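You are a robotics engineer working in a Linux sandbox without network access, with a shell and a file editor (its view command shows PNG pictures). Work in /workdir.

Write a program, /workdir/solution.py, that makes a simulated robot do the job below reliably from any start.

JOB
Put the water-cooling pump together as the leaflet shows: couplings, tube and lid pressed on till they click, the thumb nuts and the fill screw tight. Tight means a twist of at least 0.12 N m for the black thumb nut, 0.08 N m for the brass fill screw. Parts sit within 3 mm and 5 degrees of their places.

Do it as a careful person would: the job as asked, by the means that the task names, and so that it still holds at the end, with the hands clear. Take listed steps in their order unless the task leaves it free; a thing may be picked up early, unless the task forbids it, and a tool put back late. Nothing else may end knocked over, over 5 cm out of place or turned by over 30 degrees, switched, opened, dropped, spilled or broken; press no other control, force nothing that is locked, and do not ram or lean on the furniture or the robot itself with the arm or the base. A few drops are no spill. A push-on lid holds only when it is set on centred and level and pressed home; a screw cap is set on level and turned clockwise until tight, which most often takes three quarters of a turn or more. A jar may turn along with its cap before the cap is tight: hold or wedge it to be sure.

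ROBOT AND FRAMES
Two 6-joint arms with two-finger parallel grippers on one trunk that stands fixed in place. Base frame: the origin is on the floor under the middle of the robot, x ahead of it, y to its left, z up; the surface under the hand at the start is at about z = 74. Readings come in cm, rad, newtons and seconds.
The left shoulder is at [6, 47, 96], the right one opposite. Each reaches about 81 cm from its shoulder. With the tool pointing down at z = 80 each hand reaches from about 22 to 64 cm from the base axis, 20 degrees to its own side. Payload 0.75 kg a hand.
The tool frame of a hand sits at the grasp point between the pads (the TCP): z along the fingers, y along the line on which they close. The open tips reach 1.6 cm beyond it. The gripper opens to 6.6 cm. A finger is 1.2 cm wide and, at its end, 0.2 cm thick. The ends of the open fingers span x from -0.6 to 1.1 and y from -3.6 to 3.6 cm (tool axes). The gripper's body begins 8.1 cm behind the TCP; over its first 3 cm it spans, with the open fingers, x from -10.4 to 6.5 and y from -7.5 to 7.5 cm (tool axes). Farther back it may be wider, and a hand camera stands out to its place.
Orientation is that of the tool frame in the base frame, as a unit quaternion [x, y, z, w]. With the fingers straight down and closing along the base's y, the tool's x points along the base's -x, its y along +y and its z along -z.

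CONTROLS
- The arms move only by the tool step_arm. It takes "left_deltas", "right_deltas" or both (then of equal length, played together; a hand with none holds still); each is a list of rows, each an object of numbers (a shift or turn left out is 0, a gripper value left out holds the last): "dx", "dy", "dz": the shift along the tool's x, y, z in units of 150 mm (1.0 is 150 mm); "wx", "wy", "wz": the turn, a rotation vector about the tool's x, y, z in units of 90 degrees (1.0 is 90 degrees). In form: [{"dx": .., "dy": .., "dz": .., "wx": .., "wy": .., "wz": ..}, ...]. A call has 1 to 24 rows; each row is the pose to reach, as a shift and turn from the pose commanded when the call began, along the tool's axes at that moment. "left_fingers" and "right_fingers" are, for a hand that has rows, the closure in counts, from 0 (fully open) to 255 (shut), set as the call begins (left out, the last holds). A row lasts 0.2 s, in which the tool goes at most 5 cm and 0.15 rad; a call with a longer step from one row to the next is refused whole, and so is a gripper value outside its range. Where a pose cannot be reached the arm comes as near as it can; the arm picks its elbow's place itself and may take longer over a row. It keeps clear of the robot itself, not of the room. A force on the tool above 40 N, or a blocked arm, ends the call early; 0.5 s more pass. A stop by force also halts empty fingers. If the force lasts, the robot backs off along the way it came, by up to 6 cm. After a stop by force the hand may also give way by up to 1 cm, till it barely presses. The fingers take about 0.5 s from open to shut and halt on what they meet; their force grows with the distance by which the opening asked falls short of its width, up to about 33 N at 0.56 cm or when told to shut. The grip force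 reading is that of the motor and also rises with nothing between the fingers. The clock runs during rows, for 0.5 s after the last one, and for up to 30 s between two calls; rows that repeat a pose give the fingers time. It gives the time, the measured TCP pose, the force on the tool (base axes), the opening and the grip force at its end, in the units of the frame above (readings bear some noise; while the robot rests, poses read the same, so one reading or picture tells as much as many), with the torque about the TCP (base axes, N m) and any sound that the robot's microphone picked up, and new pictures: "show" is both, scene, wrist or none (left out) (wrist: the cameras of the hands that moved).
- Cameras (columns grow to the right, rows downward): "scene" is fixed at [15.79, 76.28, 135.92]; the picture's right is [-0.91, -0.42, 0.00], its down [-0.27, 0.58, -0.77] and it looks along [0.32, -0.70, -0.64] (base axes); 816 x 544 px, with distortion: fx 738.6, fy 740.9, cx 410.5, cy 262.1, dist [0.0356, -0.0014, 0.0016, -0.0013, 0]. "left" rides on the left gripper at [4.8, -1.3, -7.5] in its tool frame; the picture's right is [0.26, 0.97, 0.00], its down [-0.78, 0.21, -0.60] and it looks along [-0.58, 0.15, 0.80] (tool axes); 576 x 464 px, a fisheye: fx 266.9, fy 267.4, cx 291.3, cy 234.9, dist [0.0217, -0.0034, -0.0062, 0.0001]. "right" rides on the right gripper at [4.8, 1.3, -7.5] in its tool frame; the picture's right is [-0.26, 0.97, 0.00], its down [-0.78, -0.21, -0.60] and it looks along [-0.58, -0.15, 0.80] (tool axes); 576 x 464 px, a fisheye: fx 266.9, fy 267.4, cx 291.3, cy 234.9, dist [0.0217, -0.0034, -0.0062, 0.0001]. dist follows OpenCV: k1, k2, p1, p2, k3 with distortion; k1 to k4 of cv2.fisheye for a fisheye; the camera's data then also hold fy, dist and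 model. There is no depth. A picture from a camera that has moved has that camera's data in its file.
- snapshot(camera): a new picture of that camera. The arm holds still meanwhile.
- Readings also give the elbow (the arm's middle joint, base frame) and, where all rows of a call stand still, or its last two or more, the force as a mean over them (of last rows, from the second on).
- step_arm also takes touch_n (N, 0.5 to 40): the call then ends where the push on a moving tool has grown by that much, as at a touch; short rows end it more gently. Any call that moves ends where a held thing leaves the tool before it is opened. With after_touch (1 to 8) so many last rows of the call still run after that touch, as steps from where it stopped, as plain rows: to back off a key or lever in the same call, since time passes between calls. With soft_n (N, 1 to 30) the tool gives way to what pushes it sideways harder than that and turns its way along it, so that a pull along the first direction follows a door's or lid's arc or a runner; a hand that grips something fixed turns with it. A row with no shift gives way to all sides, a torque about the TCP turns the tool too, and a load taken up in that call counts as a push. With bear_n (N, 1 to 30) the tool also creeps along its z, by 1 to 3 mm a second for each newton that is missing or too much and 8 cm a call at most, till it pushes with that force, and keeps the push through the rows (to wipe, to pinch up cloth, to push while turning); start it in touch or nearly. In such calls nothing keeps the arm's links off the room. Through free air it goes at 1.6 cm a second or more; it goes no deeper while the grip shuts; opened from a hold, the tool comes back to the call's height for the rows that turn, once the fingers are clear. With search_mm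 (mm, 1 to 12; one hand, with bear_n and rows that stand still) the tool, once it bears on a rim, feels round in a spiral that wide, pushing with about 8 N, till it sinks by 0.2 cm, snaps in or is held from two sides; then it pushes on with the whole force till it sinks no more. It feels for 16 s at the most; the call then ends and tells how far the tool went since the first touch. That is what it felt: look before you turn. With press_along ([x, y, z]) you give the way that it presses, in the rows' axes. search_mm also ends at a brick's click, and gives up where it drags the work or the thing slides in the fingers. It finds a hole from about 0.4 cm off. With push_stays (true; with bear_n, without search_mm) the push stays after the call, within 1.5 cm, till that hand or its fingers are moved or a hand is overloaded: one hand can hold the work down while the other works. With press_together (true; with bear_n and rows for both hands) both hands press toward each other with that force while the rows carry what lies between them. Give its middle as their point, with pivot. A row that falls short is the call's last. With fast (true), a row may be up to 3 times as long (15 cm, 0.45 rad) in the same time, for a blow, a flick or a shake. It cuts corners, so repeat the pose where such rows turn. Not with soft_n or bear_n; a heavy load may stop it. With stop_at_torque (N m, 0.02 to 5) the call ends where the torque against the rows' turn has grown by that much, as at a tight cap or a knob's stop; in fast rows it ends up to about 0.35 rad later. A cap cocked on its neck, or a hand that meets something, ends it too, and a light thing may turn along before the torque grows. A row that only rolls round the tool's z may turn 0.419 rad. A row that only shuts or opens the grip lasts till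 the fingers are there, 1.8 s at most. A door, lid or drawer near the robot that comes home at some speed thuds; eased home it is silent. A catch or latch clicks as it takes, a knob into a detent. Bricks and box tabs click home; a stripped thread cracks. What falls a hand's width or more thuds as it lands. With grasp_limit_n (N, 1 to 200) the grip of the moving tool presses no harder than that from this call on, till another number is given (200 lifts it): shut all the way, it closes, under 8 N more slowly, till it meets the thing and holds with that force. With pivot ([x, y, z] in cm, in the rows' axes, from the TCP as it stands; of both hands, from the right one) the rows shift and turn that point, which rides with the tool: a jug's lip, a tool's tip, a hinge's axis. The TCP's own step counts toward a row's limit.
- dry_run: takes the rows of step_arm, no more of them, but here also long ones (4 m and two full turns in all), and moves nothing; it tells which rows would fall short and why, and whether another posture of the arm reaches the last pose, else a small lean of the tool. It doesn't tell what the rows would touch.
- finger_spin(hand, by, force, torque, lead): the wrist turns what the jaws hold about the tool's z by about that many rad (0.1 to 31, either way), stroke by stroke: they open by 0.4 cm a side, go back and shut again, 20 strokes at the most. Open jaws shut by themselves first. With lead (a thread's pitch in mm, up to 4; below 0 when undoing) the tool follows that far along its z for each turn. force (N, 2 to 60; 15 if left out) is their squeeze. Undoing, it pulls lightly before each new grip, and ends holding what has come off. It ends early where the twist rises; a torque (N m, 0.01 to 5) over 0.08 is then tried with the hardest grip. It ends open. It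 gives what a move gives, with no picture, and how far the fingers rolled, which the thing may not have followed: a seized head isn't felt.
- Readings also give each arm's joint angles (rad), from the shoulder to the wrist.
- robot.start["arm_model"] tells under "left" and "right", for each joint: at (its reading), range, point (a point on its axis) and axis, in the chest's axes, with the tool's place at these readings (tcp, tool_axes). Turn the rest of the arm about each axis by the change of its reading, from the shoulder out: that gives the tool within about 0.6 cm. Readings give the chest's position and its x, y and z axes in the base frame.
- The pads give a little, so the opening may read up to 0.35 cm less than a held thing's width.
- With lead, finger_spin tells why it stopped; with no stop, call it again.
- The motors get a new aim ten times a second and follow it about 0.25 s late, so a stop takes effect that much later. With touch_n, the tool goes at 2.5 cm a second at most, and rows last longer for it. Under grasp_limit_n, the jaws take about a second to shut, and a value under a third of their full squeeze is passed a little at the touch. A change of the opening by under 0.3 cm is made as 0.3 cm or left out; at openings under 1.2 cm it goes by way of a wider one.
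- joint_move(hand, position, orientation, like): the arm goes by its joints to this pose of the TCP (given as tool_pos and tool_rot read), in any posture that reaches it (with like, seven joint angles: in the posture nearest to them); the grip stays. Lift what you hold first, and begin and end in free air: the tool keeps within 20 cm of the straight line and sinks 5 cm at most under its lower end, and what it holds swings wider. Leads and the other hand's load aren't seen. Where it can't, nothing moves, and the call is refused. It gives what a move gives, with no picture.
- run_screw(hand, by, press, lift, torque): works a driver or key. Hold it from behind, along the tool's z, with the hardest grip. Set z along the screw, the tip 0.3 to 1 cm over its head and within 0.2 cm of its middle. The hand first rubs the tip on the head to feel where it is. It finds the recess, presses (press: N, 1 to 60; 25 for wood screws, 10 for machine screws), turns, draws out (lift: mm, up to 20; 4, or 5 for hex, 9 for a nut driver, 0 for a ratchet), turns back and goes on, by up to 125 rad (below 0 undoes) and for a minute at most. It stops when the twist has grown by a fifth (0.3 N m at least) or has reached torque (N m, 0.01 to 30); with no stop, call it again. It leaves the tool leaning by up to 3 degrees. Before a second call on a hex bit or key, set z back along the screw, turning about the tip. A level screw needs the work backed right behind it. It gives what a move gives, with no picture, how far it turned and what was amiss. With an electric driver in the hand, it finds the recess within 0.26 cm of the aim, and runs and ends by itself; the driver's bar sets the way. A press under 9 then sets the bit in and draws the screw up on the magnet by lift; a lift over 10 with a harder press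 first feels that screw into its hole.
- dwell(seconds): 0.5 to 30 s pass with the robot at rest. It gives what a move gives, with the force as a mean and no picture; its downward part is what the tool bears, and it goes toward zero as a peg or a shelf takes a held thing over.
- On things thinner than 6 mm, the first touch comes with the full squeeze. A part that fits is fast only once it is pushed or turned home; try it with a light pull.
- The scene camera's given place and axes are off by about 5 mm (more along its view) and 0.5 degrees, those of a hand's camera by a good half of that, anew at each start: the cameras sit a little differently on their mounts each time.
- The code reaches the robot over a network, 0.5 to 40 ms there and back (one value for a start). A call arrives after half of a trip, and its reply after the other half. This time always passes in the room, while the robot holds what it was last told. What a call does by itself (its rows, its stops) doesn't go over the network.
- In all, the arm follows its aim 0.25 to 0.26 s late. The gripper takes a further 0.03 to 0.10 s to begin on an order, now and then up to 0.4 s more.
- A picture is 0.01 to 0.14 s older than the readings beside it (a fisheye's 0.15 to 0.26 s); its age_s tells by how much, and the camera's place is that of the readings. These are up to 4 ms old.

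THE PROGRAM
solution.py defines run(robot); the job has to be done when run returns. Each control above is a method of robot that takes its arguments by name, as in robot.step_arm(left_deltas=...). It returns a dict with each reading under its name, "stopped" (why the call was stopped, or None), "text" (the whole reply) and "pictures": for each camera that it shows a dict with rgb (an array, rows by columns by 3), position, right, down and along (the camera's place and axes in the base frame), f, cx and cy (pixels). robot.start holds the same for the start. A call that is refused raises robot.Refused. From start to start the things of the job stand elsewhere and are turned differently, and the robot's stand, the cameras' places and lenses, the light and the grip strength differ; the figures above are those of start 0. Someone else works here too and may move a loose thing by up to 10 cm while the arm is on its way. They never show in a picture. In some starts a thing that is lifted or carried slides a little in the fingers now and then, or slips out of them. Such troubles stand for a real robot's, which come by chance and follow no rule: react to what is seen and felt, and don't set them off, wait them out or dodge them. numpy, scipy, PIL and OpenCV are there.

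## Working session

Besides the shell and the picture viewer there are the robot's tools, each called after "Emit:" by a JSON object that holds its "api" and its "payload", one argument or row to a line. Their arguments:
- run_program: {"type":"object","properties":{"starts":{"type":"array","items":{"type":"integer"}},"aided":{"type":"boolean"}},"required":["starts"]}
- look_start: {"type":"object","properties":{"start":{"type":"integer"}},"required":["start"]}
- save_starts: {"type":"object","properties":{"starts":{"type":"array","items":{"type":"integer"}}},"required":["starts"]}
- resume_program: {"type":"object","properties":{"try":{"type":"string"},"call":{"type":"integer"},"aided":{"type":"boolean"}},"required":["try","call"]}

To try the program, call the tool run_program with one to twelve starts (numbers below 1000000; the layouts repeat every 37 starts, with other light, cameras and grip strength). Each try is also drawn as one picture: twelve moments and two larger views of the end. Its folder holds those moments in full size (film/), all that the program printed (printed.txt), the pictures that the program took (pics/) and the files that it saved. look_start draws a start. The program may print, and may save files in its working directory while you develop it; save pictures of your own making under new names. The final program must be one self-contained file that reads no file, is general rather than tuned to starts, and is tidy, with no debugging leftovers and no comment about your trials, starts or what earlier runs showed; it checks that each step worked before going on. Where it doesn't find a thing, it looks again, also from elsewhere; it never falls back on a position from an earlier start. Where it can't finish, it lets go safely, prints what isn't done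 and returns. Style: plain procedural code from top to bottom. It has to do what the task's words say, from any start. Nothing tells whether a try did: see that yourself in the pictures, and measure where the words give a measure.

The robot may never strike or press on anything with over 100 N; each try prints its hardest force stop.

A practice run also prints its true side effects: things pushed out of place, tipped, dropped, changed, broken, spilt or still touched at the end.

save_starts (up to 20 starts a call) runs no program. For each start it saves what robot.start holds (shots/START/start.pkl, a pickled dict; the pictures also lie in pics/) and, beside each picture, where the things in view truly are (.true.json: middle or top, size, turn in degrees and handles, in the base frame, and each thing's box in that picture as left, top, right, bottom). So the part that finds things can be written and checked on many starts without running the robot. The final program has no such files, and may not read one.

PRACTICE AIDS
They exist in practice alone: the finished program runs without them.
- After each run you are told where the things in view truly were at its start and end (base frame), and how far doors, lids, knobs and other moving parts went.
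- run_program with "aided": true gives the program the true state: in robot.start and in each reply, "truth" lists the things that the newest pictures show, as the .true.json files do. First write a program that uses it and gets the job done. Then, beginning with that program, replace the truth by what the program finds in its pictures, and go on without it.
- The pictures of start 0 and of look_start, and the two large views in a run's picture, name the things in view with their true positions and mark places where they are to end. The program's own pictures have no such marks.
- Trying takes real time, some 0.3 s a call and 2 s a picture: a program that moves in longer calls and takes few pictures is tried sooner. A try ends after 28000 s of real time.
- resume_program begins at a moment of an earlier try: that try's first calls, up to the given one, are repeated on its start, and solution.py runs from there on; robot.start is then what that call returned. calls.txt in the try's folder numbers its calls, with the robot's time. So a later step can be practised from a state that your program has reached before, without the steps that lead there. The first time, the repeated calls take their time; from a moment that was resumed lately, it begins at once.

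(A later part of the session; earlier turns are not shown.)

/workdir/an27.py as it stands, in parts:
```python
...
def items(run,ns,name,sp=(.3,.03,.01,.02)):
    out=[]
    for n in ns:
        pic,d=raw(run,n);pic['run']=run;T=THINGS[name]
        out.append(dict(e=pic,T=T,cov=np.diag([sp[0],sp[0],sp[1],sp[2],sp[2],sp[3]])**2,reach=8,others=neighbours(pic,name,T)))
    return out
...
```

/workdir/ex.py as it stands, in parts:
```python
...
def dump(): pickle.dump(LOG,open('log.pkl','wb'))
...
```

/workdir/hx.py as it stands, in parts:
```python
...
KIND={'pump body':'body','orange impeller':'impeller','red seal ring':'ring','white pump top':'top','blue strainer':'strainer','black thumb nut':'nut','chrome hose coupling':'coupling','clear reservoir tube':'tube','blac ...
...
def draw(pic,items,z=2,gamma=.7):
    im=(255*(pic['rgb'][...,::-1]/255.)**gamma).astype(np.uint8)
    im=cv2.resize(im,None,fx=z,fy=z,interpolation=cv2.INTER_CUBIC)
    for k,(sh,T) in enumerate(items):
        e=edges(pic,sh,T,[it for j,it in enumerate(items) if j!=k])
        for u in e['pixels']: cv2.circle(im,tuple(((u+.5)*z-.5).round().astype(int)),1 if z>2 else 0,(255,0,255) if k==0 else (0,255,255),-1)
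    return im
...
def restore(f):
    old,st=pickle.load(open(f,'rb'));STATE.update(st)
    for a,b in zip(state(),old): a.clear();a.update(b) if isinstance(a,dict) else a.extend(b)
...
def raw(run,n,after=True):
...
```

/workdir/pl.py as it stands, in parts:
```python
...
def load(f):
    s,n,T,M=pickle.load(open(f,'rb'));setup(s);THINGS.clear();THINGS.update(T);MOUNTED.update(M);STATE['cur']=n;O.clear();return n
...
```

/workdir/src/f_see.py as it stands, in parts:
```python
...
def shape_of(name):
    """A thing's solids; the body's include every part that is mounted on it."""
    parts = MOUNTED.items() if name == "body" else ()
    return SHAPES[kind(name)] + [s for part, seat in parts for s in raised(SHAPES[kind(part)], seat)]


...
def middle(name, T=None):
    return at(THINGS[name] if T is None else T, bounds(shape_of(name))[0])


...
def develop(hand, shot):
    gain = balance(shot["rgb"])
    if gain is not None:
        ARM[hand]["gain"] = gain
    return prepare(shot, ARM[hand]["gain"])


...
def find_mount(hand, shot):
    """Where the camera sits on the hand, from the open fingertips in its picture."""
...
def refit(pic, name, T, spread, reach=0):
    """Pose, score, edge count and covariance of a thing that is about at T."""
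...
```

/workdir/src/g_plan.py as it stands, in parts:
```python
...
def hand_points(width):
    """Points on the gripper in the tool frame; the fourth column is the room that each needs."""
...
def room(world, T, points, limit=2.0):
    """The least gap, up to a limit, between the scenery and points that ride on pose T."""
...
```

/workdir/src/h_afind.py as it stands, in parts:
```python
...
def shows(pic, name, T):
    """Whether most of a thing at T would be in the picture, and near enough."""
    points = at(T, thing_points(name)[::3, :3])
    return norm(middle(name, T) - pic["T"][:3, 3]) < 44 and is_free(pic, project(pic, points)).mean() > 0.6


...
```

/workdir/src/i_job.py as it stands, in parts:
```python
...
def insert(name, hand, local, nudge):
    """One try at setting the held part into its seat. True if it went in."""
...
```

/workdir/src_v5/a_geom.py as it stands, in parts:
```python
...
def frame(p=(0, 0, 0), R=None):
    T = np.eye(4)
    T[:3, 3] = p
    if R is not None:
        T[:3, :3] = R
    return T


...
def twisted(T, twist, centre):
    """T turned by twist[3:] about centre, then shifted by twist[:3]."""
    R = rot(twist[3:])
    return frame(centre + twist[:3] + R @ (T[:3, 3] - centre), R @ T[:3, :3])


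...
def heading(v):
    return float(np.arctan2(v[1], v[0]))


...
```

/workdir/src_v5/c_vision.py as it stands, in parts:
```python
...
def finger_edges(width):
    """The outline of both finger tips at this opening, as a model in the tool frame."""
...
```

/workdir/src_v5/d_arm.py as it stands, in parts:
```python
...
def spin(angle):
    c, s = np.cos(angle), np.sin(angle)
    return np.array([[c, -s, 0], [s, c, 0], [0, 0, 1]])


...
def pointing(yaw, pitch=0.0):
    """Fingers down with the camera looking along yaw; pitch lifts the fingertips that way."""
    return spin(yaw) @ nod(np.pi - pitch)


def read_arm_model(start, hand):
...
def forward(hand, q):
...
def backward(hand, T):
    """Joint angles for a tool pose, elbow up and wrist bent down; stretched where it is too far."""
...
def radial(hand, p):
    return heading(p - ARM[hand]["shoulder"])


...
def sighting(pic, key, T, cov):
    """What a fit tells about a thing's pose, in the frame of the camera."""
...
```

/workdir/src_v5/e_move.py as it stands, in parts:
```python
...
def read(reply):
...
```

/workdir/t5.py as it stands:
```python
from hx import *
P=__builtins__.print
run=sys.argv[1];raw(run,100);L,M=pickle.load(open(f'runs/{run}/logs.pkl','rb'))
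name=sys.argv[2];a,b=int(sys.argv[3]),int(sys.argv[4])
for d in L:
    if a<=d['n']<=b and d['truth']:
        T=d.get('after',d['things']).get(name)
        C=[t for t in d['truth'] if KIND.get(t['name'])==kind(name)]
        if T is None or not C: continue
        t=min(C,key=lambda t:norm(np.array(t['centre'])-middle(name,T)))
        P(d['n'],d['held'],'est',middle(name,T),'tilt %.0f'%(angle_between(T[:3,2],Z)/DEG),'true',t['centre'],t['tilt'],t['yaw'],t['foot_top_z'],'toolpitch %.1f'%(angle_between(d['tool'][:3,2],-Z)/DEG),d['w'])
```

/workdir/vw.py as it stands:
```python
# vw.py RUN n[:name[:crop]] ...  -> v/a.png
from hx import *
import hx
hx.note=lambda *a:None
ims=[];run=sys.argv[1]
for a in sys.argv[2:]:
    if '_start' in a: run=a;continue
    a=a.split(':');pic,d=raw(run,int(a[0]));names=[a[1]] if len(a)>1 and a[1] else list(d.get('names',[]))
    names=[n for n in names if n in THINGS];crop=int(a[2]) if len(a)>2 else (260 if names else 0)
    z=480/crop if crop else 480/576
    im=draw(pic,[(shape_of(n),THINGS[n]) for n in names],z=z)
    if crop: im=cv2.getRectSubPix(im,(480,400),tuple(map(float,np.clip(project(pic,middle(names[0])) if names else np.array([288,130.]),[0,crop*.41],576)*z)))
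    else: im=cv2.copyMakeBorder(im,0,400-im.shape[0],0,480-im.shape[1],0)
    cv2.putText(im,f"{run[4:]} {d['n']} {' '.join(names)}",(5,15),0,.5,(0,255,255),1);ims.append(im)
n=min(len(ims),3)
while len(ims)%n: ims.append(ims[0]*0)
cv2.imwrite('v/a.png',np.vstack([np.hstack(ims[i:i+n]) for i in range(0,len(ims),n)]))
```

View /workdir/v/a.png

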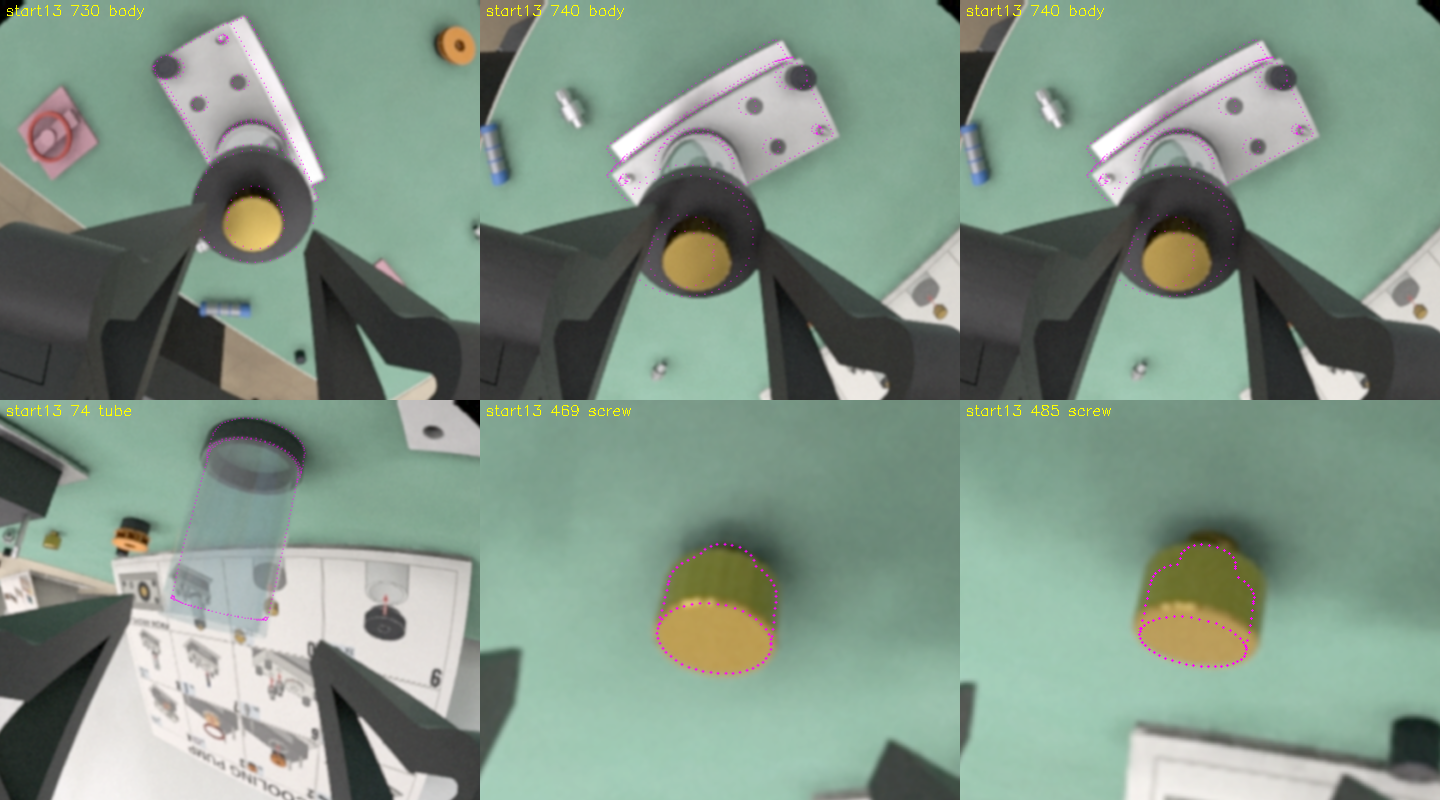

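```bash
cd /workdir && python3 t5.py 047_start13 strainer 365 425 | cut -c1-120; python3 - <<'E'
import sys; sys.path.insert(0,'/workdir')
import hx
from hx import *
P_=hx._print
pic,d=raw('047_start13',398)
M=pickle.load(open('runs/047_start13/logs.pkl','rb'))[1]
w=[(shape_of('strainer'),inv(THINGS['strainer']),middle('strainer'),3)]
for m in M:
    if 366<m[0]<412:
        T=forward(m[1],m[2]+ARM[m[1]]['zero']);P_(m[0],m[1],T[:3,3],round(heading(-T[:3,0])/DEG),m[4],m[5],round(room(w,T,hand_points(round(m[4],1)),9),2))
E
python3 vw.py 047_start13 391:lid:500 398:lid:500 406:lid:500
```

```text
374 None est [29.27  7.13 76.76] tilt 0 true [29.5, 6.8, 76.8] 0 148.0 [74.0, 79.6] toolpitch 0.3 6.61
379 lid est [29.27  7.13 76.76] tilt 0 true [29.5, 6.8, 76.8] 0 148.0 [74.0, 79.6] toolpitch 0.1 4.76
382 lid est [29.27  7.13 76.76] tilt 0 true [29.5, 6.8, 76.8] 0 148.0 [74.0, 79.6] toolpitch 0.3 4.76
391 None est [29.27  7.13 76.76] tilt 0 true [27.2, 9.6, 74.8] 90 -141.0 [73.8, 75.8] toolpitch 0.7 6.47
398 None est [29.27  7.13 76.76] tilt 0 true [27.2, 9.6, 74.8] 90 -141.0 [73.8, 75.8] toolpitch 0.5 6.61
406 lid est [29.27  7.13 76.76] tilt 0 true [27.2, 9.6, 74.8] 90 -141.0 [73.8, 75.8] toolpitch 0.5 4.68
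410 lid est [29.27  7.13 76.76] tilt 0 true [27.2, 9.6, 74.8] 90 -141.0 [73.8, 75.8] toolpitch 0.4 4.68
416 lid est [29.27  7.13 76.76] tilt 0 true [27.2, 9.6, 74.8] 90 -141.0 [73.8, 75.8] toolpitch 0.2 4.68
420 lid est [29.27  7.13 76.76] tilt 0 true [27.2, 9.6, 74.8] 90 -141.0 [73.8, 75.8] toolpitch 0.3 4.68
424 lid est [29.27  7.13 76.76] tilt 0 true [27.2, 9.6, 74.8] 90 -141.0 [73.8, 75.8] toolpitch 0.2 4.68
367 left [42.89 20.63 85.12] 123 6.22 None 9
369 left [ 42.74  20.74 103.02] 123 6.22 None 9
370 left [ 27.69  42.45 103.38] 5 6.22 None 9
371 left [ 26.9   43.06 103.09] 0 6.22 None 9
372 right [ 34.75  -6.07 103.2 ] 60 6.61 None 9
373 right [34.76 -6.18 80.11] 60 6.61 None 8.69
375 right [34.94 -5.97 78.46] 60 6.61 None 7.72
376 right [34.88 -5.97 76.72] 60 6.61 None 6.78
377 right [34.83 -6.01 76.8 ] 60 4.76 None 6.81
378 right [34.93 -5.93 79.73] 60 4.76 lid 8.85
380 right [33.39  2.3  79.64] 61 4.76 lid 1.76
381 right [33.37  2.31 78.6 ] 61 4.76 lid 1.26
383 right [33.1   2.28 77.09] 61 4.76 lid 0.6
384 right [33.22  2.32 76.81] 61 4.76 lid 0.35
385 right [33.22  2.32 76.81] 61 4.76 lid 0.35
386 right [33.16  2.2  76.79] 61 6.47 None 0.19
387 right [33.14  2.22 77.91] 61 6.47 None 0.25
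388 right [33.23  2.25 78.78] 61 6.47 None 0.8
389 right [33.23  2.24 78.74] 61 6.47 None 0.8
390 right [33.18  2.24 80.14] 61 6.47 None 1.46
393 left [ 26.82  43.04 102.97] 0 6.61 None 9
394 right [ 31.22  -1.34 103.11] 61 6.47 None 9
395 right [ 26.69 -42.97 102.95] 0 6.47 None 9
396 left [ 33.36   1.4  102.53] -60 6.61 None 9
397 left [33.17  1.7  80.12] -60 6.61 None 4.89
399 left [33.26  1.64 78.27] -60 6.61 None 4.54
400 left [33.33  1.6  78.31] -60 6.61 None 4.58
401 left [33.38  1.38 76.74] -60 6.61 None 3.19
402 left [33.24  1.67 76.67] -60 6.61 None 3.19
403 left [33.29  1.53 76.68] -60 6.61 None 3.16
404 left [33.43  1.47 76.75] -60 4.68 None 3.22
405 left [33.46  1.45 79.61] -60 4.68 lid 4.67
408 left [33.49  1.44 93.88] -60 4.68 lid 9
409 left [42.58 19.85 94.14] -40 4.68 lid 9
411 left [43.21 20.21 94.17] -40 4.68 lid 9
```

View /workdir/v/a.png

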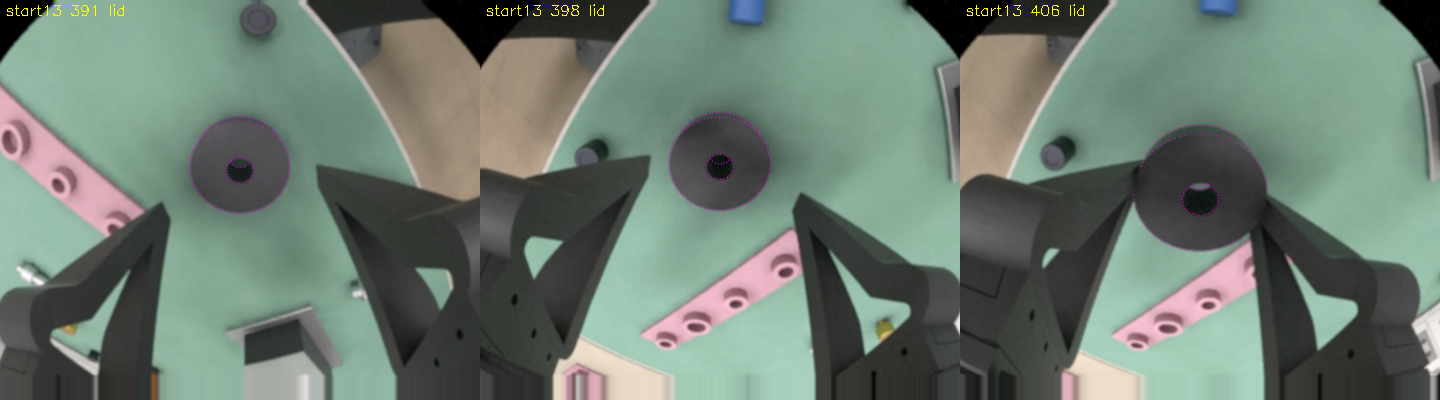

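```bash
cd /workdir && cat sv.py; ls runs/047_start13/ runs/047_start13/ck; cat > cal1.py <<'E'
"""True joint offsets of each run (from truth) against the survey's."""
import hx
from hx import *
P_=hx._print;hx.note=lambda *a:None
def true_pose(t): return frame(t['centre'][:2]+[74],spin(t['yaw']*DEG))
def true_zero(run):
    raw(run,10);L=LAST['looks'];S={h:[] for h in HANDS}
    for d in L[:20]+L[20::3]:
        if not d['truth']: continue
        pic,d=raw(run,d['n']);
        if d['n']<=44:
            pic['T']=forward(d['hand'],d['q']+ARM[d['hand']]['zero'])@ARM[d['hand']]['mount'];THINGS.update(FIRST)
        for name in ('body','fitting holder','seal holder','top'):
            t=[t for t in d['truth'] if KIND.get(t['name'])==name]
            if name not in THINGS or not t or d['held']==name or not shows(pic,name,THINGS[name]) or t[0]['foot_top_z'][0]>74.1: continue
            T,score,count,cov=refit(pic,name,THINGS[name],(2,1,.06,.08),6)
            if score>.72 and count>40:
                G=true_pose(t[0]);k=round(gap(G,T)[5]/(np.pi))*np.pi;G=G@frame(R=spin(k))
                S[d['hand']].append((sighting(pic,name,T,cov),G))
    out={}
    for h in HANDS:
        x=np.r_[ARM[h]['zero'],np.zeros(6)];sp=np.array([.05,.03,.03,.05,.05,.05,.025,.02,.035,.004,.004,.004])
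        def miss(s,G,v): return gap(s[3],inv(forward(h,s[1]+v[:6])@twisted(ARM[h]['seen mount'],v[6:],np.zeros(3)))@G)
        for it in range(4):
            H=np.diag(sp**-2);g=-x/sp**2
            for s,G in S[h]:
                r=miss(s,G,x);J=np.array([miss(s,G,x+1e-5*e)-r for e in np.eye(12)]).T/1e-5
                W=np.linalg.inv(np.linalg.inv(s[4])+np.diag([.04,.04,.04,.004,.004,.004])**2);W=W/(1+r@W@r/(16 if it else 400))
                H+=J.T@W@J;g-=J.T@W@r
            x+=np.linalg.solve(H,g)
        out[h]=x
    return out,{h:len(S[h]) for h in HANDS}
def errs(h,z,zt):
    o=[]
    for r,zz,p in((40,77,0),(56,77,0),(70,77,50),(48,91,0)):
        T=frame(ARM[h]['shoulder']*[1,1,0]+r*way(-.6*(1 if h=='left' else -1))+zz*Z,pointing(0,0));a=radial(h,T[:3,3]);T=frame(T[:3,3],pointing(a,p*DEG))
        q=backward(h,T)-z;e=gap(forward(h,q+zt),T);o.append(np.r_[spin(-a)@e[:3]])
    return np.array(o).ravel()
if __name__=='__main__':
  res={}
  for run in sys.argv[1:]:
    restore(glob.glob(f'runs/{run}/ck/44_*')[0]);FIRST={k:v.copy() for k,v in THINGS.items()}
    z,n=true_zero(run);res[run]=z
    for h in HANDS: P_(run,h[0],n[h],'true',z[h][:6]/DEG,'err',(ARM[h]['zero']-z[h][:6])/DEG,'mt',z[h][9:]/DEG,'\n      ',errs(h,ARM[h]['zero'],z[h][:6]),flush=True)
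    pickle.dump(z,open(f'runs/{run}/true_zero.pkl','wb'))
E
(python3 cal1.py 047_start13 047_start14 047_start16 047_start17 > c1.txt &) ; python3 cal1.py 046_start25 046_start33 046_start20 046_start3 > c2.txt; sleep 20; cat c1.txt c2.txt
```

```text
from ex import *
import dv
SV=[130,131,132,133,123,114,136,107,105,111,113,125]
def load_survey(s,run='037'):
    D=pickle.load(open(f'/workdir/runs/{run}_start{s}/survey.pkl','rb'));st=D['start']
    THINGS.clear();STATE.pop('mat',0);MOUNTED.clear();OBSTACLES.clear();SIGHTINGS.clear()
    for h in HANDS: read_arm_model(st,h)
    read(st);L=list(st['truth'])
    for v in D['views']:
        for t in v['truth']:
            if not any(o['name']==t['name'] and o['centre']==t['centre'] for o in L): L.append(t)
    D['L']=L;D['truth']=from_truth(L)
    return D
def truth_calibrated(s):
    D=load_survey(s)
    for h in HANDS: sc,M=find_mount(h,D['start']['pictures'][h]);ARM[h]['mount']=ARM[h]['seen mount']=M
    THINGS.update(D['truth']);pics=[]
    for v in D['views']:
        h=v['hand'];pic=develop(v['hand'],v['shot']);T=forward(h,v['q']);pic.update(hand=h,q=v['q'],T=T@ARM[h]['mount']);hide_fingers(pic,T,v['w']);pics.append(pic)
    for it in range(3):
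        S=[]
        for pic in pics:
            h=pic['hand'];pic['T']=forward(h,pic['q']+ARM[h]['zero'])@ARM[h]['mount']
            for n in('body','top','fitting holder','seal holder','impeller','lid'):
                if n not in THINGS or not is_free(pic,project(pic,middle(n))[None])[0] or norm(middle(n)-pic['T'][:3,3])>45: continue
                T,sc,k,cov=refit(pic,n,THINGS[n],(2,1,.06,.08),40 if it==0 else 6)
                if sc>.6 and k>25: S.append(sighting(pic,n,T,cov))
        THINGS.update(adjust(S,THINGS,HANDS))
    for pic in pics: h=pic['hand'];pic['T']=forward(h,pic['q']+ARM[h]['zero'])@ARM[h]['mount']
    return D,pics,S
CAL=pickle.load(open('/workdir/svcal.pkl','rb')) if os.path.exists('/workdir/svcal.pkl') else {}
def gauge(s,D):
    A=np.array([D['truth'][n][:2,3] for n in ('body','top','fitting holder','seal holder','impeller','lid')]);B=np.array([CAL[s]['things'][n][:2,3] for n in ('body','top','fitting holder','seal holder','impeller','lid')])
    a,b=A-A.mean(0),B-B.mean(0);th=np.arctan2((a[:,0]*b[:,1]-a[:,1]*b[:,0]).sum(),(a*b).sum());R=spin(th)
    return frame(np.r_[B.mean(0),0]-R@np.r_[A.mean(0),0],R)
def cal_pics(s):
    D=load_survey(s);pics=[];G=gauge(s,D)
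    for h in HANDS: ARM[h].update(zero=CAL[s]['zero'][h],mount=CAL[s]['mount'][h])
    THINGS.update({n:G@T for n,T in D['truth'].items()})
    for v,T in zip(D['views'],CAL[s]['T']):
        pic=develop(v['hand'],v['shot']);pic.update(hand=v['hand'],q=v['q'],T=T);hide_fingers(pic,T@inv(ARM[v['hand']]['mount']),v['w']);pics.append(pic)
    return D,pics
def fresh_pics(s,run='037'):
    D=load_survey(s,run);pics=[]
    for h in HANDS: sc,M=find_mount(h,D['start']['pictures'][h]);ARM[h]['mount']=ARM[h]['seen mount']=M
    for v in D['views']:
        h=v['hand'];pic=develop(h,v['shot']);T=forward(h,v['q']);pic.update(hand=h,q=v['q'],T=T@ARM[h]['mount']);hide_fingers(pic,T,v['w']);pics.append(pic)
    return D,pics
def compare(D):
    K=[n for n in LANDMARKS if n in THINGS];A=np.array([D['truth'][n][:2,3] for n in K]);B=np.array([THINGS[n][:2,3] for n in K])
    a,b=A-A.mean(0),B-B.mean(0);th=np.arctan2((a[:,0]*b[:,1]-a[:,1]*b[:,0]).sum(),(a*b).sum());R=spin(th)
    G=frame(np.r_[B.mean(0),0]-R@np.r_[A.mean(0),0],R);out=[];worst=0
    for n,T in D['truth'].items():
        T=G@T;C=[m for m in THINGS if kind(m)==kind(n)]
        if not C: out.append(n+' MISSING');continue
        m=min(C,key=lambda m:norm(middle(m)-middle(n,T)));d=norm(middle(m)-middle(n,T));ax=0 if kind(n) in OBLONG else 2;an=angle_between(T[:3,ax],THINGS[m][:3,ax])/DEG
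        if d>.5 or an>8: out.append(f'{n} {d:.1f}cm {an:.0f}deg')
        else: worst=max(worst,d)
    lf=[t for t in D['L'] if t['name']=='leaflet']
    if lf and 'leaflet' in OBSTACLES:
        y=(lf[0]['yaw']+90)*DEG;T=G@frame(np.r_[lf[0]['centre'][:2],74]-9.65*way(y),spin(y)@nod(30*DEG));out.append('leaflet '+str(gap(T,OBSTACLES['leaflet'][1])[[0,1,5]]))
    return round(worst,2),out
runs/047_start13/:
calls.txt
ck
film
film.png
log.txt
logs.pkl
pics
printed.txt
raw
solution.py

runs/047_start13/ck:
126_265.0_4.171.pkl
304_520.1_7.881.pkl
367_631.1_3.169.pkl
44_101.2_8.390.pkl
465_766.7_6.062.pkl
471_776.8_5.363.pkl
487_807.0_4.856.pkl
76_190.8_7.136.pkl
047_start13 l 49 true [-0.11 -0.04 -1.21  1.04  2.2   1.3 ] err [ 0.17 -0.56  0.67  0.04 -0.17  0.2 ] mt [0.58 0.09 0.02] 
       [-0.25  0.13  0.15 -0.12  0.18  0.22 -0.11  0.22  0.25 -0.23  0.16  0.13]
047_start13 r 7 true [-1.31 -0.61  0.75  3.71 -0.4  -3.02] err [-0.13  0.21 -0.42  0.28 -0.03 -0.37] mt [-0.14 -0.28 -0.02] 
       [ 0.25 -0.03  0.    0.17 -0.04  0.    0.15 -0.15  0.05  0.2  -0.02  0.04]
047_start14 l 14 true [-0.01  0.1  -0.26 -0.23  0.15  4.95] err [-0.06  0.04 -0.09 -0.13 -0.21  0.01] mt [ 0.19 -0.13  0.03] 
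       [ 0.13 -0.07  0.01  0.11 -0.1   0.01  0.08 -0.08  0.08  0.12 -0.09  0.02]
047_start14 r 30 true [ 1.35  0.5  -0.72 -3.92  0.19  2.58] err [-0.21 -0.42  0.68 -0.11 -0.26 -0.12] mt [0.04 0.03 0.02] 
       [-0.27 -0.17  0.05 -0.14 -0.24  0.08 -0.14 -0.26  0.09 -0.21 -0.22  0.01]
047_start16 l 20 true [-0.3   0.82 -1.22  2.08  2.22  1.29] err [ 0.17 -0.51  0.87 -0.08 -0.04 -0.29] mt [-0.06  0.08  0.01] 
       [-0.46  0.1   0.05 -0.29  0.14  0.07 -0.25  0.2   0.01 -0.38  0.12 -0.01]
047_start16 r 40 true [ 1.43 -0.03  0.12 -3.36 -0.92 -1.72] err [ 0.33 -0.02 -0.06 -0.22 -0.1  -0.14] mt [ 0.01 -0.09 -0.01] 
       [0.08 0.18 0.03 0.07 0.25 0.05 0.06 0.39 0.09 0.06 0.2  0.04]
047_start17 l 17 true [-0.28 -0.36  0.58 -0.3  -1.37 -0.29] err [ 0.07  0.23 -0.45  0.   -0.19  0.35] mt [ 0.05 -0.1  -0.  ] 
       [ 0.32  0.05 -0.01  0.23  0.07 -0.01  0.19  0.08  0.09  0.27  0.06  0.03]
047_start17 r 34 true [-0.42  0.45 -0.82  0.59  1.4  -0.84] err [-0.17 -0.28  0.43 -0.19 -0.26  0.33] mt [ 0.25 -0.16 -0.01] 
       [-0.13 -0.16  0.05 -0.05 -0.23  0.07 -0.06 -0.22  0.11 -0.1  -0.2   0.02]
046_start25 l 22 true [ 0.59 -0.46  0.31 -2.53 -0.53 -2.23] err [ 0.8   0.45 -0.74  0.04 -0.02  0.27] mt [ 0.06 -0.06 -0.01] 
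       [ 0.41  0.56 -0.05  0.27  0.79 -0.07  0.23  0.97 -0.01  0.35  0.68 -0.  ]
046_start25 r 10 true [ 0.69 -0.06  0.03 -1.1  -0.39  0.07] err [-0.61  0.33 -0.48 -0.19 -0.05 -0.3 ] mt [-0.01 -0.02  0.  ] 
       [ 0.26 -0.47 -0.07  0.17 -0.66 -0.09  0.14 -0.76 -0.05  0.23 -0.57 -0.04]
046_start33 l 29 true [-1.43  0.62 -0.92  4.11  1.19  0.21] err [ 0.93 -0.47  0.8  -0.03 -0.05 -0.2 ] mt [0.13 0.19 0.  ] 
       [-0.41  0.65  0.05 -0.25  0.91  0.07 -0.22  1.14  0.01 -0.34  0.78 -0.01]
046_start33 r 8 true [-1.02 -1.59  1.97  4.04 -2.14 -4.5 ] err [ 0.4   1.12 -1.85 -0.15  0.22 -0.02] mt [-0.17 -0.33 -0.03] 
       [ 0.92  0.24 -0.13  0.56  0.34 -0.2   0.51  0.48 -0.11  0.76  0.28 -0.01]
046_start20 l 25 true [ 0.44 -0.04 -0.09 -0.86  0.31  0.23] err [ 0.87 -0.25  0.35 -0.13 -0.18  0.09] mt [-0.06 -0.12  0.  ] 
       [-0.11  0.58  0.05 -0.04  0.81  0.07 -0.05  1.05  0.1  -0.09  0.69  0.03]
046_start20 r 12 true [-0.11 -1.05  1.59  2.58 -3.3  -1.  ] err [-0.05  0.86 -1.5  -0.37  0.02 -0.25] mt [-0.03 -0.32 -0.01] 
       [ 0.81 -0.12 -0.08  0.52 -0.17 -0.12  0.46 -0.08  0.01  0.67 -0.17  0.03]
046_start3 l 23 true [-1.03 -0.18 -0.64  2.46  0.77 -0.23] err [ 0.05 -0.23  0.27  0.1  -0.56  0.1 ] mt [0.8  0.32 0.  ] 
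       [0.07 0.06 0.06 0.12 0.08 0.09 0.07 0.06 0.23 0.08 0.07 0.05]
046_start3 r 20 true [ 0.51 -0.19  0.17 -1.25 -0.42 -2.47] err [-0.2   0.08 -0.18 -0.09  0.18 -0.07] mt [-0.07 -0.04 -0.02] 
       [ 0.04 -0.16  0.    0.01 -0.22  0.01  0.02 -0.24 -0.02  0.02 -0.19  0.02]
```

```bash
cd /workdir && awk '$1>=380 && $1<=440' runs/047_start16/log.txt | grep -v "  push" | cut -c1-160; python3 t5.py 047_start16 tube 330 440 | cut -c1-140; python3 vw.py 047_start13 52:tube:450 58:tube:450 62:tube:450 047_start16 385:tube:450 390:tube:450 398:tube:450
```

```text
 380 took tube 4.55 4.55
 382 rival 0.3 0.56 [-0.01 -0.01  2.49  0.   -0.02  0.  ]
 382 grip tube 0.56 [-0.2  -0.01  2.4   0.   -0.03  0.01] 4.52
 386 rival 0.54 0.54 [-0.1  -0.04  0.05  0.01 -0.01  0.  ]
 386 grip tube 0.54 [-0.3  -0.05  2.44  0.01 -0.04  0.01] 4.52
 389 rival 0.54 0.56 [-0.09 -0.04  0.26 -0.    0.    0.  ]
 389 grip tube 0.54 [-0.22 -0.03  2.61 -0.   -0.02  0.01] 4.52
 391 down tube [-0.05 -0.23 -0.03 -0.01 -0.   -0.  ]
 398 check tube 0.48 263 [ 0.03  0.03  0.01 -0.   -0.   -0.  ]
 398 PRINT tube: the tube has slid in the fingers
 400 ===== tube t 713.6 cpu 40.97
 401 bring tube right [27.05  6.22 77.51]
 404 check tube 0.52 267 [-0.08 -0.06  0.04 -0.    0.   -0.07]
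 410 took tube 4.52 4.55
 412 rival 0.5 0.51 [-0.06 -0.01  0.17 -0.01  0.02  0.  ]
 412 grip tube 0.5 [-0.2  -0.04 -0.1  -0.01  0.01  0.07] 4.52
 416 rival 0.57 0.54 [-0.04 -0.01  0.14 -0.01  0.02  0.  ]
 416 grip tube 0.57 [-0.19  0.   -0.22 -0.   -0.    0.07] 4.52
 416 pump 0.7 280 [ 0.08  0.09 -0.03  0.    0.    0.  ]
 419 rival 0.61 0.66 [-0.02  0.01 -0.07 -0.   -0.01 -0.  ]
 419 grip tube 0.61 [-0.18  0.01 -0.26 -0.01 -0.01  0.07] 4.52
 419 pump 0.67 289 [-0.02 -0.   -0.01  0.    0.    0.  ]
 419 lined tube [-0.03 -0.05  6.42] TRUE [-0.04 -0.1   6.17] tilt 1 yaw -9 ERR [-0.02  0.04 -0.25] right
 423 grip tube 0.63 [-0.19  0.   -0.14 -0.01  0.01  0.07] 4.52
 423 pump 0.81 261 [0.   0.03 0.02 0.   0.   0.  ]
 423 lined tube [0.04 0.07 1.24] TRUE [0.1  0.05 1.17] tilt 0 yaw -8 ERR [ 0.05  0.03 -0.07] right
 426 grip tube 0.63 [-0.19  0.01 -0.13 -0.01  0.01  0.07] 4.52
 426 pump 0.78 259 [ 0.02 -0.01 -0.01 -0.   -0.   -0.  ]
 426 lined tube [-0.03  0.01  1.37] TRUE [-0.04  0.05  1.27] tilt 1 yaw -8 ERR [-0.01 -0.04 -0.1 ] right
 428 sunk tube [-0.08  0.06  0.34] TRUE [-0.04  0.05  0.27] tilt 0 yaw -9 ERR [ 0.03  0.02 -0.07] right
 439   > ['heard: snap']
342 None est [27.07  8.12 76.55] tilt 90 true [27.4, 7.9, 76.4] 91 118.0 [73.9, 78.9] toolpitch 34.1 6.57
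350 tube est [26.92  8.26 79.27] tilt 90 true [27.2, 8.0, 79.1] 91 117.0 [76.6, 81.5] toolpitch 34.4 4.62
354 tube est [26.93  6.01 80.71] tilt 0 true [27.2, 5.7, 80.6] 1 -33.0 [76.1, 85.2] toolpitch 55.9 4.62
365 None est [26.89  5.93 78.43] tilt 0 true [27.2, 5.7, 78.5] 0 -34.0 [74.0, 83.0] toolpitch 56.3 6.6
373 None est [26.93  5.71 78.42] tilt 0 true [27.2, 5.7, 78.5] 0 -34.0 [74.0, 83.0] toolpitch 0.2 6.6
382 tube est [27.03  5.49 78.68] tilt 1 true [27.3, 5.4, 78.6] 2 -31.0 [74.0, 83.2] toolpitch 0.9 4.52
386 tube est [33.53 -5.59 95.48] tilt 1 true [33.7, -5.8, 95.4] 2 -45.0 [90.9, 100.0] toolpitch 1.6 4.52
389 tube est [27.03  5.89 80.38] tilt 1 true [27.3, 5.8, 80.5] 1 52.0 [76.0, 85.1] toolpitch 2.3 4.52
398 None est [26.95  5.88 78.52] tilt 0 true [27.1, 5.8, 78.5] 0 52.0 [74.0, 83.0] toolpitch 2.1 6.6
404 None est [26.87  5.84 78.56] tilt 0 true [27.1, 5.8, 78.5] 0 52.0 [74.0, 83.0] toolpitch 0.3 6.6
412 tube est [26.99  6.   81.43] tilt 1 true [27.2, 5.9, 81.4] 0 52.0 [76.9, 85.9] toolpitch 0.4 4.52
416 tube est [33.36 -5.88 95.8 ] tilt 1 true [33.5, -6.0, 95.7] 1 33.0 [91.1, 100.2] toolpitch 0.9 4.52
419 tube est [33.55 -5.69 91.1 ] tilt 0 true [33.7, -5.8, 91.0] 1 33.0 [86.4, 95.5] toolpitch 0.3 4.52
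423 tube est [33.58 -5.48 85.95] tilt 1 true [33.7, -5.6, 85.9] 0 34.0 [81.4, 90.4] toolpitch 0.3 4.52
426 tube est [33.56 -5.59 86.07] tilt 0 true [33.6, -5.7, 86.1] 1 34.0 [81.5, 90.6] toolpitch 0.7 4.52
```

View /workdir/v/a.png

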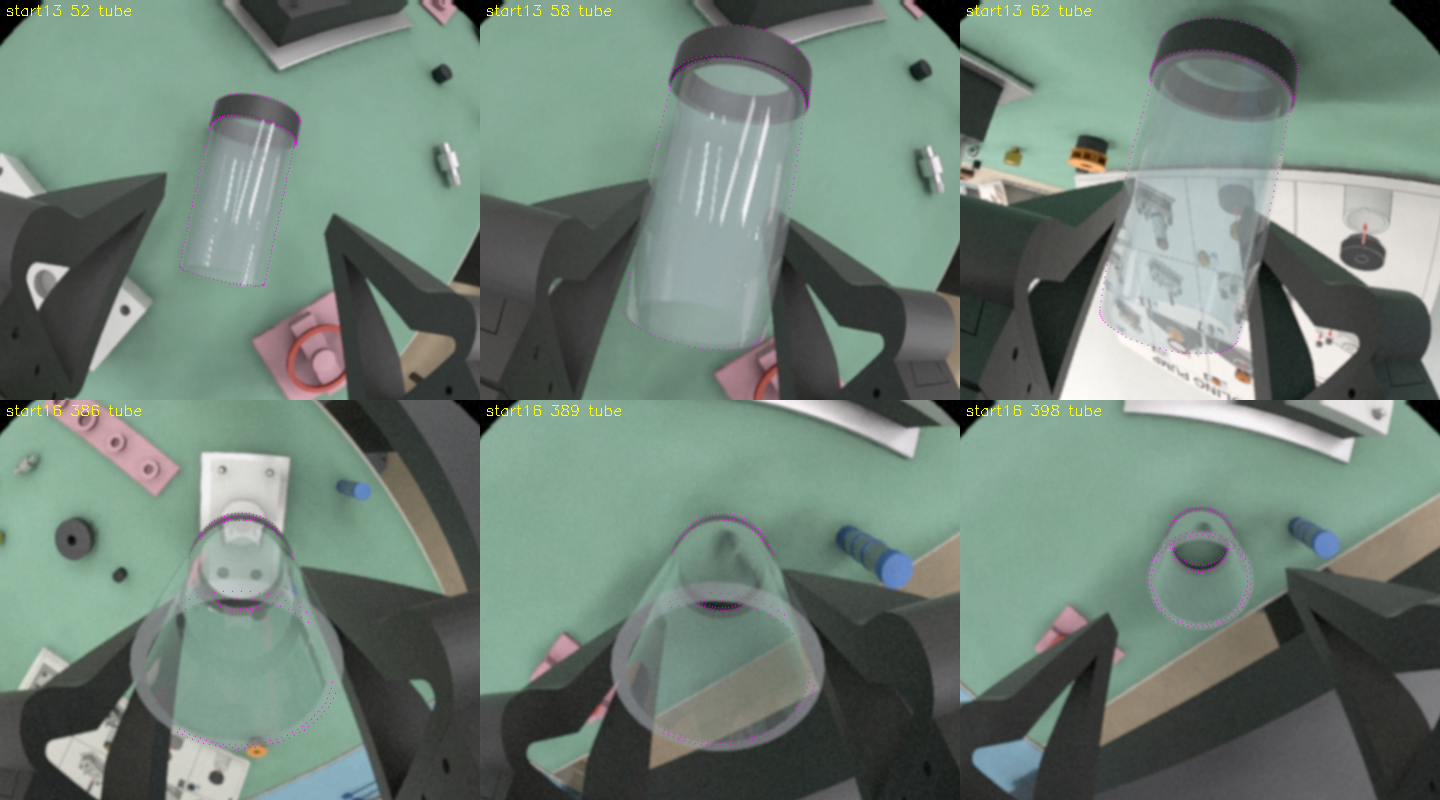

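```bash
cd /workdir && cat > cal2.py <<'E'
import hx
from hx import *
from cal1 import true_pose
P_=hx._print;hx.note=lambda *a:None
def collect(run,h,step=2):
    restore(glob.glob(f'runs/{run}/ck/44_*')[0]);FIRST={k:v.copy() for k,v in THINGS.items()}
    raw(run,10);L=LAST['looks'];S=[]
    for d in L[:20]+L[20::step]:
        if not d['truth'] or d['hand']!=h: continue
        pic,d=raw(run,d['n'])
        if d['n']<=44: pic['T']=forward(h,d['q']+ARM[h]['zero'])@ARM[h]['mount'];THINGS.update(FIRST)
        for name in ('body','fitting holder','seal holder','top'):
            t=[t for t in d['truth'] if KIND.get(t['name'])==name]
            if name not in THINGS or not t or d['held']==name or not shows(pic,name,THINGS[name]) or t[0]['foot_top_z'][0]>74.1: continue
            T,score,count,cov=refit(pic,name,THINGS[name],(2,1,.06,.08),20)
            if score>.72 and count>40:
                G=true_pose(t[0]);k=round(gap(G,T)[5]/(np.pi))*np.pi;G=G@frame(R=spin(k))
                S.append((sighting(pic,name,T,cov),G,d['n'],pic['T']))
    return S
def solve(h,S,sp,show=True):
    x=np.r_[ARM[h]['zero'],np.zeros(6)]
    def miss(s,G,v): return gap(s[3],inv(forward(h,s[1]+v[:6])@twisted(ARM[h]['seen mount'],v[6:],ARM[h]['seen mount'][:3,3]))@G)
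    for it in range(5):
        H=np.diag(sp**-2);g=-x/sp**2;c=[]
        for s,G,n,_ in S:
            r=miss(s,G,x);J=np.array([miss(s,G,x+1e-5*e)-r for e in np.eye(12)]).T/1e-5
            W=np.linalg.inv(np.linalg.inv(s[4])+np.diag([.04,.04,.04,.004,.004,.004])**2);c.append(r@W@r);W=W/(1+r@W@r/(16 if it else 400))
            H+=J.T@W@J;g-=J.T@W@r
        x+=np.linalg.solve(H,g)
    P_('zero',x[:6]/DEG,'mount',x[6:9],x[9:]/DEG,'chi',np.median(c),np.mean(c),len(c));return x,c
if __name__=='__main__':
  for a in sys.argv[1:]:
    run,h=a.split(':');S=collect(run,h);P_(run,h,'est',ARM[h]['zero']/DEG,gap(ARM[h]['seen mount'],ARM[h]['mount']))
    solve(h,S,np.array([.05,.03,.03,.05,.05,.05,.025,.02,.035,.004,.004,.004]))
    solve(h,S,np.array([.05,.03,.03,.05,.05,.05,.3,.3,.3,.02,.02,.001]))
    d=LAST['looks'][-1] if LAST['looks'][-1]['hand']==h else [d for d in LAST['looks'] if d['hand']==h][-1]
    given=inv(forward(h,d['q']))@frame(d['shot']['position'],np.array([d['shot'][k] for k in('right','down','along')]).T)
    g=gap(given,ARM[h]['seen mount']);P_('seen-given',g[:3],g[3:]/DEG)
E
python3 cal2.py 047_start13:left 046_start3:left 047_start14:right
```

```text
047_start13 left est [ 0.07 -0.59 -0.54  1.08  2.02  1.5 ] [ 0.01  0.04 -0.1   0.01  0.    0.  ]
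zero [-0.03  0.07 -1.31  1.01  2.24  0.69] mount [ 0.14 -0.08 -0.22] [0.45 0.14 0.65] chi 7.895995569971532 12.11931051370858 68
zero [-0.06  0.69 -0.92  1.06  1.33  1.19] mount [ 0.26 -0.23 -0.88] [ 0.29 -0.05  0.  ] chi 5.036548548870087 5.942574198120276 68
seen-given [ 0.15  0.31 -0.02] [-0.45  0.29  1.5 ]
046_start3 left est [-0.98 -0.41 -0.37  2.56  0.21 -0.13] [-0.02  0.04 -0.12  0.01  0.01  0.  ]
zero [-1.05 -0.16 -0.59  2.52  0.71 -0.67] mount [ 0.06 -0.04 -0.13] [0.72 0.29 0.29] chi 9.26830657458221 12.724088756878935 27
zero [-1.01  0.47 -0.41  2.6   0.02 -0.46] mount [ 0.2  -0.22 -0.8 ] [0.47 0.22 0.  ] chi 3.7364169009802106 4.177209286508925 27
seen-given [ 0.12 -0.11  0.52] [-0.38 -0.05  1.  ]
047_start14 right est [ 1.14  0.08 -0.04 -4.03 -0.07  2.46] [-0.01  0.02 -0.02  0.    0.    0.  ]
zero [ 1.38  0.56 -0.77 -4.    0.17  2.93] mount [ 0.    0.02 -0.05] [ 0.06  0.02 -0.17] chi 4.489288696476376 6.205166433442089 49
zero [ 1.37  0.73 -0.77 -3.99  0.06  2.75] mount [-0.    0.05 -0.2 ] [0.11 0.03 0.  ] chi 4.832351961253662 5.983497074016398 49
seen-given [ 0.1  -0.03  0.04] [-0.08  0.07 -0.01]
```

```bash
cd /workdir && cat > cal3.py <<'E'
import hx
from hx import *
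P_=hx._print
ims=[]
for s in range(39):
    d=pickle.load(open(f'shots/{s}/start.pkl','rb'))
    for h in HANDS: read_arm_model(d,h)
    read(d);o=[]
    for h in HANDS:
        sc,M=find_mount(h,d['pictures'][h]);pic=develop(h,d['pictures'][h]);given=inv(forward(h,ARM[h]['q']))@pic['T'];g=gap(given,M)
        o+=[round(sc,2),ARM[h]['width'],g[:3],g[3:]/DEG]
        if (s,h) in((13,'left'),(3,'left'),(14,'right')):
            T=pic['T']@inv(M);im=draw(pic,[(finger_edges(ARM[h]['width']),T)],z=2.6,gamma=.5);ims.append(im[380:1000])
    P_(s,*o)
cv2.imwrite('v/a.png',np.vstack(ims))
E
python3 cal3.py
```

```text
0 1.0 6.59 [ 0.02 -0.03 -0.17] [-0.13 -0.15  0.13] 1.0 6.59 [-0.02 -0.08  0.24] [-0.05 -0.11  0.15]
1 1.0 6.59 [ 0.14 -0.44 -0.16] [-0.02  0.   -0.02] 1.0 6.59 [-0.17 -0.01  0.1 ] [-0.07 -0.12  0.04]
2 1.0 6.61 [-0.06 -0.18 -0.09] [ 0.06 -0.01 -0.16] 0.94 6.61 [-0.09  0.02  0.09] [-0.06  0.04 -0.13]
3 0.85 6.6 [ 0.2  -0.08  0.49] [-0.27  0.02  1.08] 0.96 6.6 [-0.1  -0.09  0.12] [-0.04 -0.06  0.13]
4 0.95 6.6 [ 0.09 -0.07  0.09] [-0.16  0.22 -0.01] 0.99 6.6 [-0.18  0.03  0.11] [0.02 0.06 0.25]
5 1.0 6.6 [ 0.13 -0.22  0.05] [ 0.12 -0.07 -0.11] 0.66 6.6 [-0.77 -0.15  0.48] [-0.19 -0.19  0.43]
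6 0.97 6.6 [ 0.06  0.2  -0.23] [-0.22  0.08  0.49] 1.0 6.6 [-0.24 -0.11  0.06] [-0.13 -0.02  0.14]
7 0.99 6.6 [ 0.07 -0.29 -0.36] [0.01 0.05 0.05] 0.97 6.6 [-0.04 -0.06 -0.23] [ 0.08 -0.13 -0.06]
8 1.0 6.59 [-0.11  0.34 -0.  ] [-0.14  0.01  0.29] 0.98 6.59 [-0.17 -0.02 -0.09] [0.06 0.09 0.06]
9 0.98 6.61 [ 0.13  0.04 -0.15] [-0.04  0.06 -0.11] 0.95 6.61 [-0.16  0.24  0.3 ] [ 0.16 -0.02 -0.06]
10 0.94 6.59 [-0.39  0.16  0.24] [-0.06 -0.09 -0.09] 1.0 6.59 [0.15 0.23 0.05] [-0.07  0.01 -0.01]
11 0.98 6.6 [-0.13  0.28 -0.07] [-0.28  0.06  0.07] 0.94 6.6 [ 0.16  0.04 -0.2 ] [ 0.01 -0.02 -0.06]
12 0.92 6.6 [0.1  0.12 0.21] [-0.18  0.22 -0.02] 0.95 6.6 [ 0.01 -0.   -0.03] [-0.06 -0.01 -0.07]
13 0.81 6.61 [ 0.05  0.32 -0.01] [-0.34  0.06  0.87] 0.9 6.61 [ 0.31  0.03 -0.06] [ 0.03 -0.04  0.  ]
14 0.9 6.6 [-0.59  0.04  0.28] [ 0.09 -0.23 -0.03] 0.93 6.6 [ 0.09 -0.01  0.06] [ 0.03  0.07 -0.07]
15 0.94 6.59 [-0.15 -0.08 -0.18] [ 0.18 -0.05 -0.32] 0.78 6.59 [ 0.1  -0.19 -0.03] [ 0.31  0.02 -0.67]
16 0.94 6.6 [0.22 0.07 0.12] [-0.04  0.2  -0.2 ] 1.0 6.6 [-0.17 -0.01 -0.05] [-0.1  -0.11  0.17]
17 0.96 6.61 [-0.15  0.11  0.25] [-0.11  0.1  -0.32] 0.97 6.61 [ 0.23  0.29 -0.24] [-0.03 -0.14  0.13]
18 0.99 6.6 [ 0.03  0.19 -0.1 ] [-0.16  0.01  0.04] 0.96 6.6 [-0.45  0.15  0.45] [-0.2  -0.23  0.05]
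19 1.0 6.6 [-0.1   0.2   0.32] [-0.19  0.16  0.2 ] 1.0 6.6 [ 0.32 -0.12 -0.47] [-0.21  0.22  0.14]
20 0.97 6.61 [ 0.22 -0.05 -0.25] [-0.15  0.12 -0.12] 0.92 6.61 [ 0.33  0.05 -0.28] [0.15 0.09 0.01]
21 1.0 6.59 [-0.04 -0.15  0.02] [ 0.09  0.19 -0.09] 1.0 6.59 [-0.21 -0.36  0.29] [ 0.12 -0.19  0.18]
22 0.97 6.6 [-0.09 -0.21  0.24] [0.04 0.14 0.17] 0.95 6.6 [-0.01 -0.1   0.04] [-0.09 -0.09  0.16]
23 0.95 6.6 [-0.08  0.11 -0.23] [ 0.09 -0.02 -0.33] 0.95 6.6 [-0.36 -0.32  0.04] [ 0.03  0.07 -0.04]
24 1.0 6.61 [-0.24 -0.24  0.29] [ 0.13 -0.04 -0.38] 0.77 6.61 [ 0.24 -0.15  0.2 ] [ 0.34 -0.1  -0.86]
25 0.92 6.61 [ 0.25  0.22 -0.39] [-0.18  0.07 -0.04] 0.99 6.61 [-0.1  -0.05 -0.43] [-0.02 -0.15 -0.08]
26 0.9 6.61 [ 0.11 -0.11 -0.37] [0.03 0.02 0.01] 0.97 6.61 [-0.21  0.03 -0.1 ] [-0.01 -0.13  0.02]
27 0.99 6.59 [ 0.28 -0.13 -0.02] [ 0.    0.16 -0.18] 0.95 6.59 [-0.22  0.18  0.34] [-0.22  0.25 -0.21]
28 0.97 6.6 [-0.31  0.06  0.48] [ 0.07  0.01 -0.14] 0.99 6.6 [0.   0.31 0.16] [-0.02  0.1  -0.03]
29 0.86 6.61 [ 0.13  0.08 -0.35] [-0.1   0.09 -0.12] 0.99 6.61 [ 0.46  0.29 -0.17] [-0.11 -0.03 -0.05]
30 0.96 6.6 [-0.27 -0.26  0.12] [-0.11  0.05 -0.16] 0.95 6.6 [ 0.    0.32 -0.22] [-0.36 -0.09 -0.  ]
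31 0.94 6.59 [-0.13 -0.08  0.04] [-0.18 -0.1   0.09] 0.99 6.59 [-0.01 -0.29  0.09] [ 0.14 -0.01 -0.12]
32 0.95 6.6 [-0.3  -0.14  0.1 ] [ 0.06 -0.02 -0.34] 1.0 6.6 [ 0.18  0.24 -0.32] [ 0.05 -0.02  0.09]
33 0.95 6.61 [-0.05  0.19  0.01] [ 0.02  0.16 -0.09] 0.96 6.61 [-0.1   0.09  0.26] [-0.12 -0.1   0.2 ]
34 0.79 6.59 [ 0.05 -0.16 -0.07] [ 0.38  0.08 -0.72] 0.94 6.59 [-0.16 -0.1  -0.  ] [-0.25 -0.07  0.08]
35 0.94 6.6 [ 0.03  0.21 -0.08] [-0.05  0.17 -0.05] 0.99 6.6 [0.02 0.06 0.08] [ 0.14 -0.08  0.04]
36 0.96 6.6 [-0.16  0.4   0.33] [ 0.18  0.17 -0.16] 0.99 6.6 [-0.24  0.34  0.1 ] [-0.1   0.03 -0.03]
37 0.95 6.59 [ 0.03 -0.06 -0.23] [-0.13 -0.05  0.04] 0.92 6.59 [-0.24 -0.05  0.21] [ 0.04  0.07 -0.07]
38 1.0 6.6 [ 0.23  0.17 -0.19] [-0.29  0.17  0.05] 0.99 6.6 [-0.24  0.32  0.06] [-0.18 -0.12  0.04]
```

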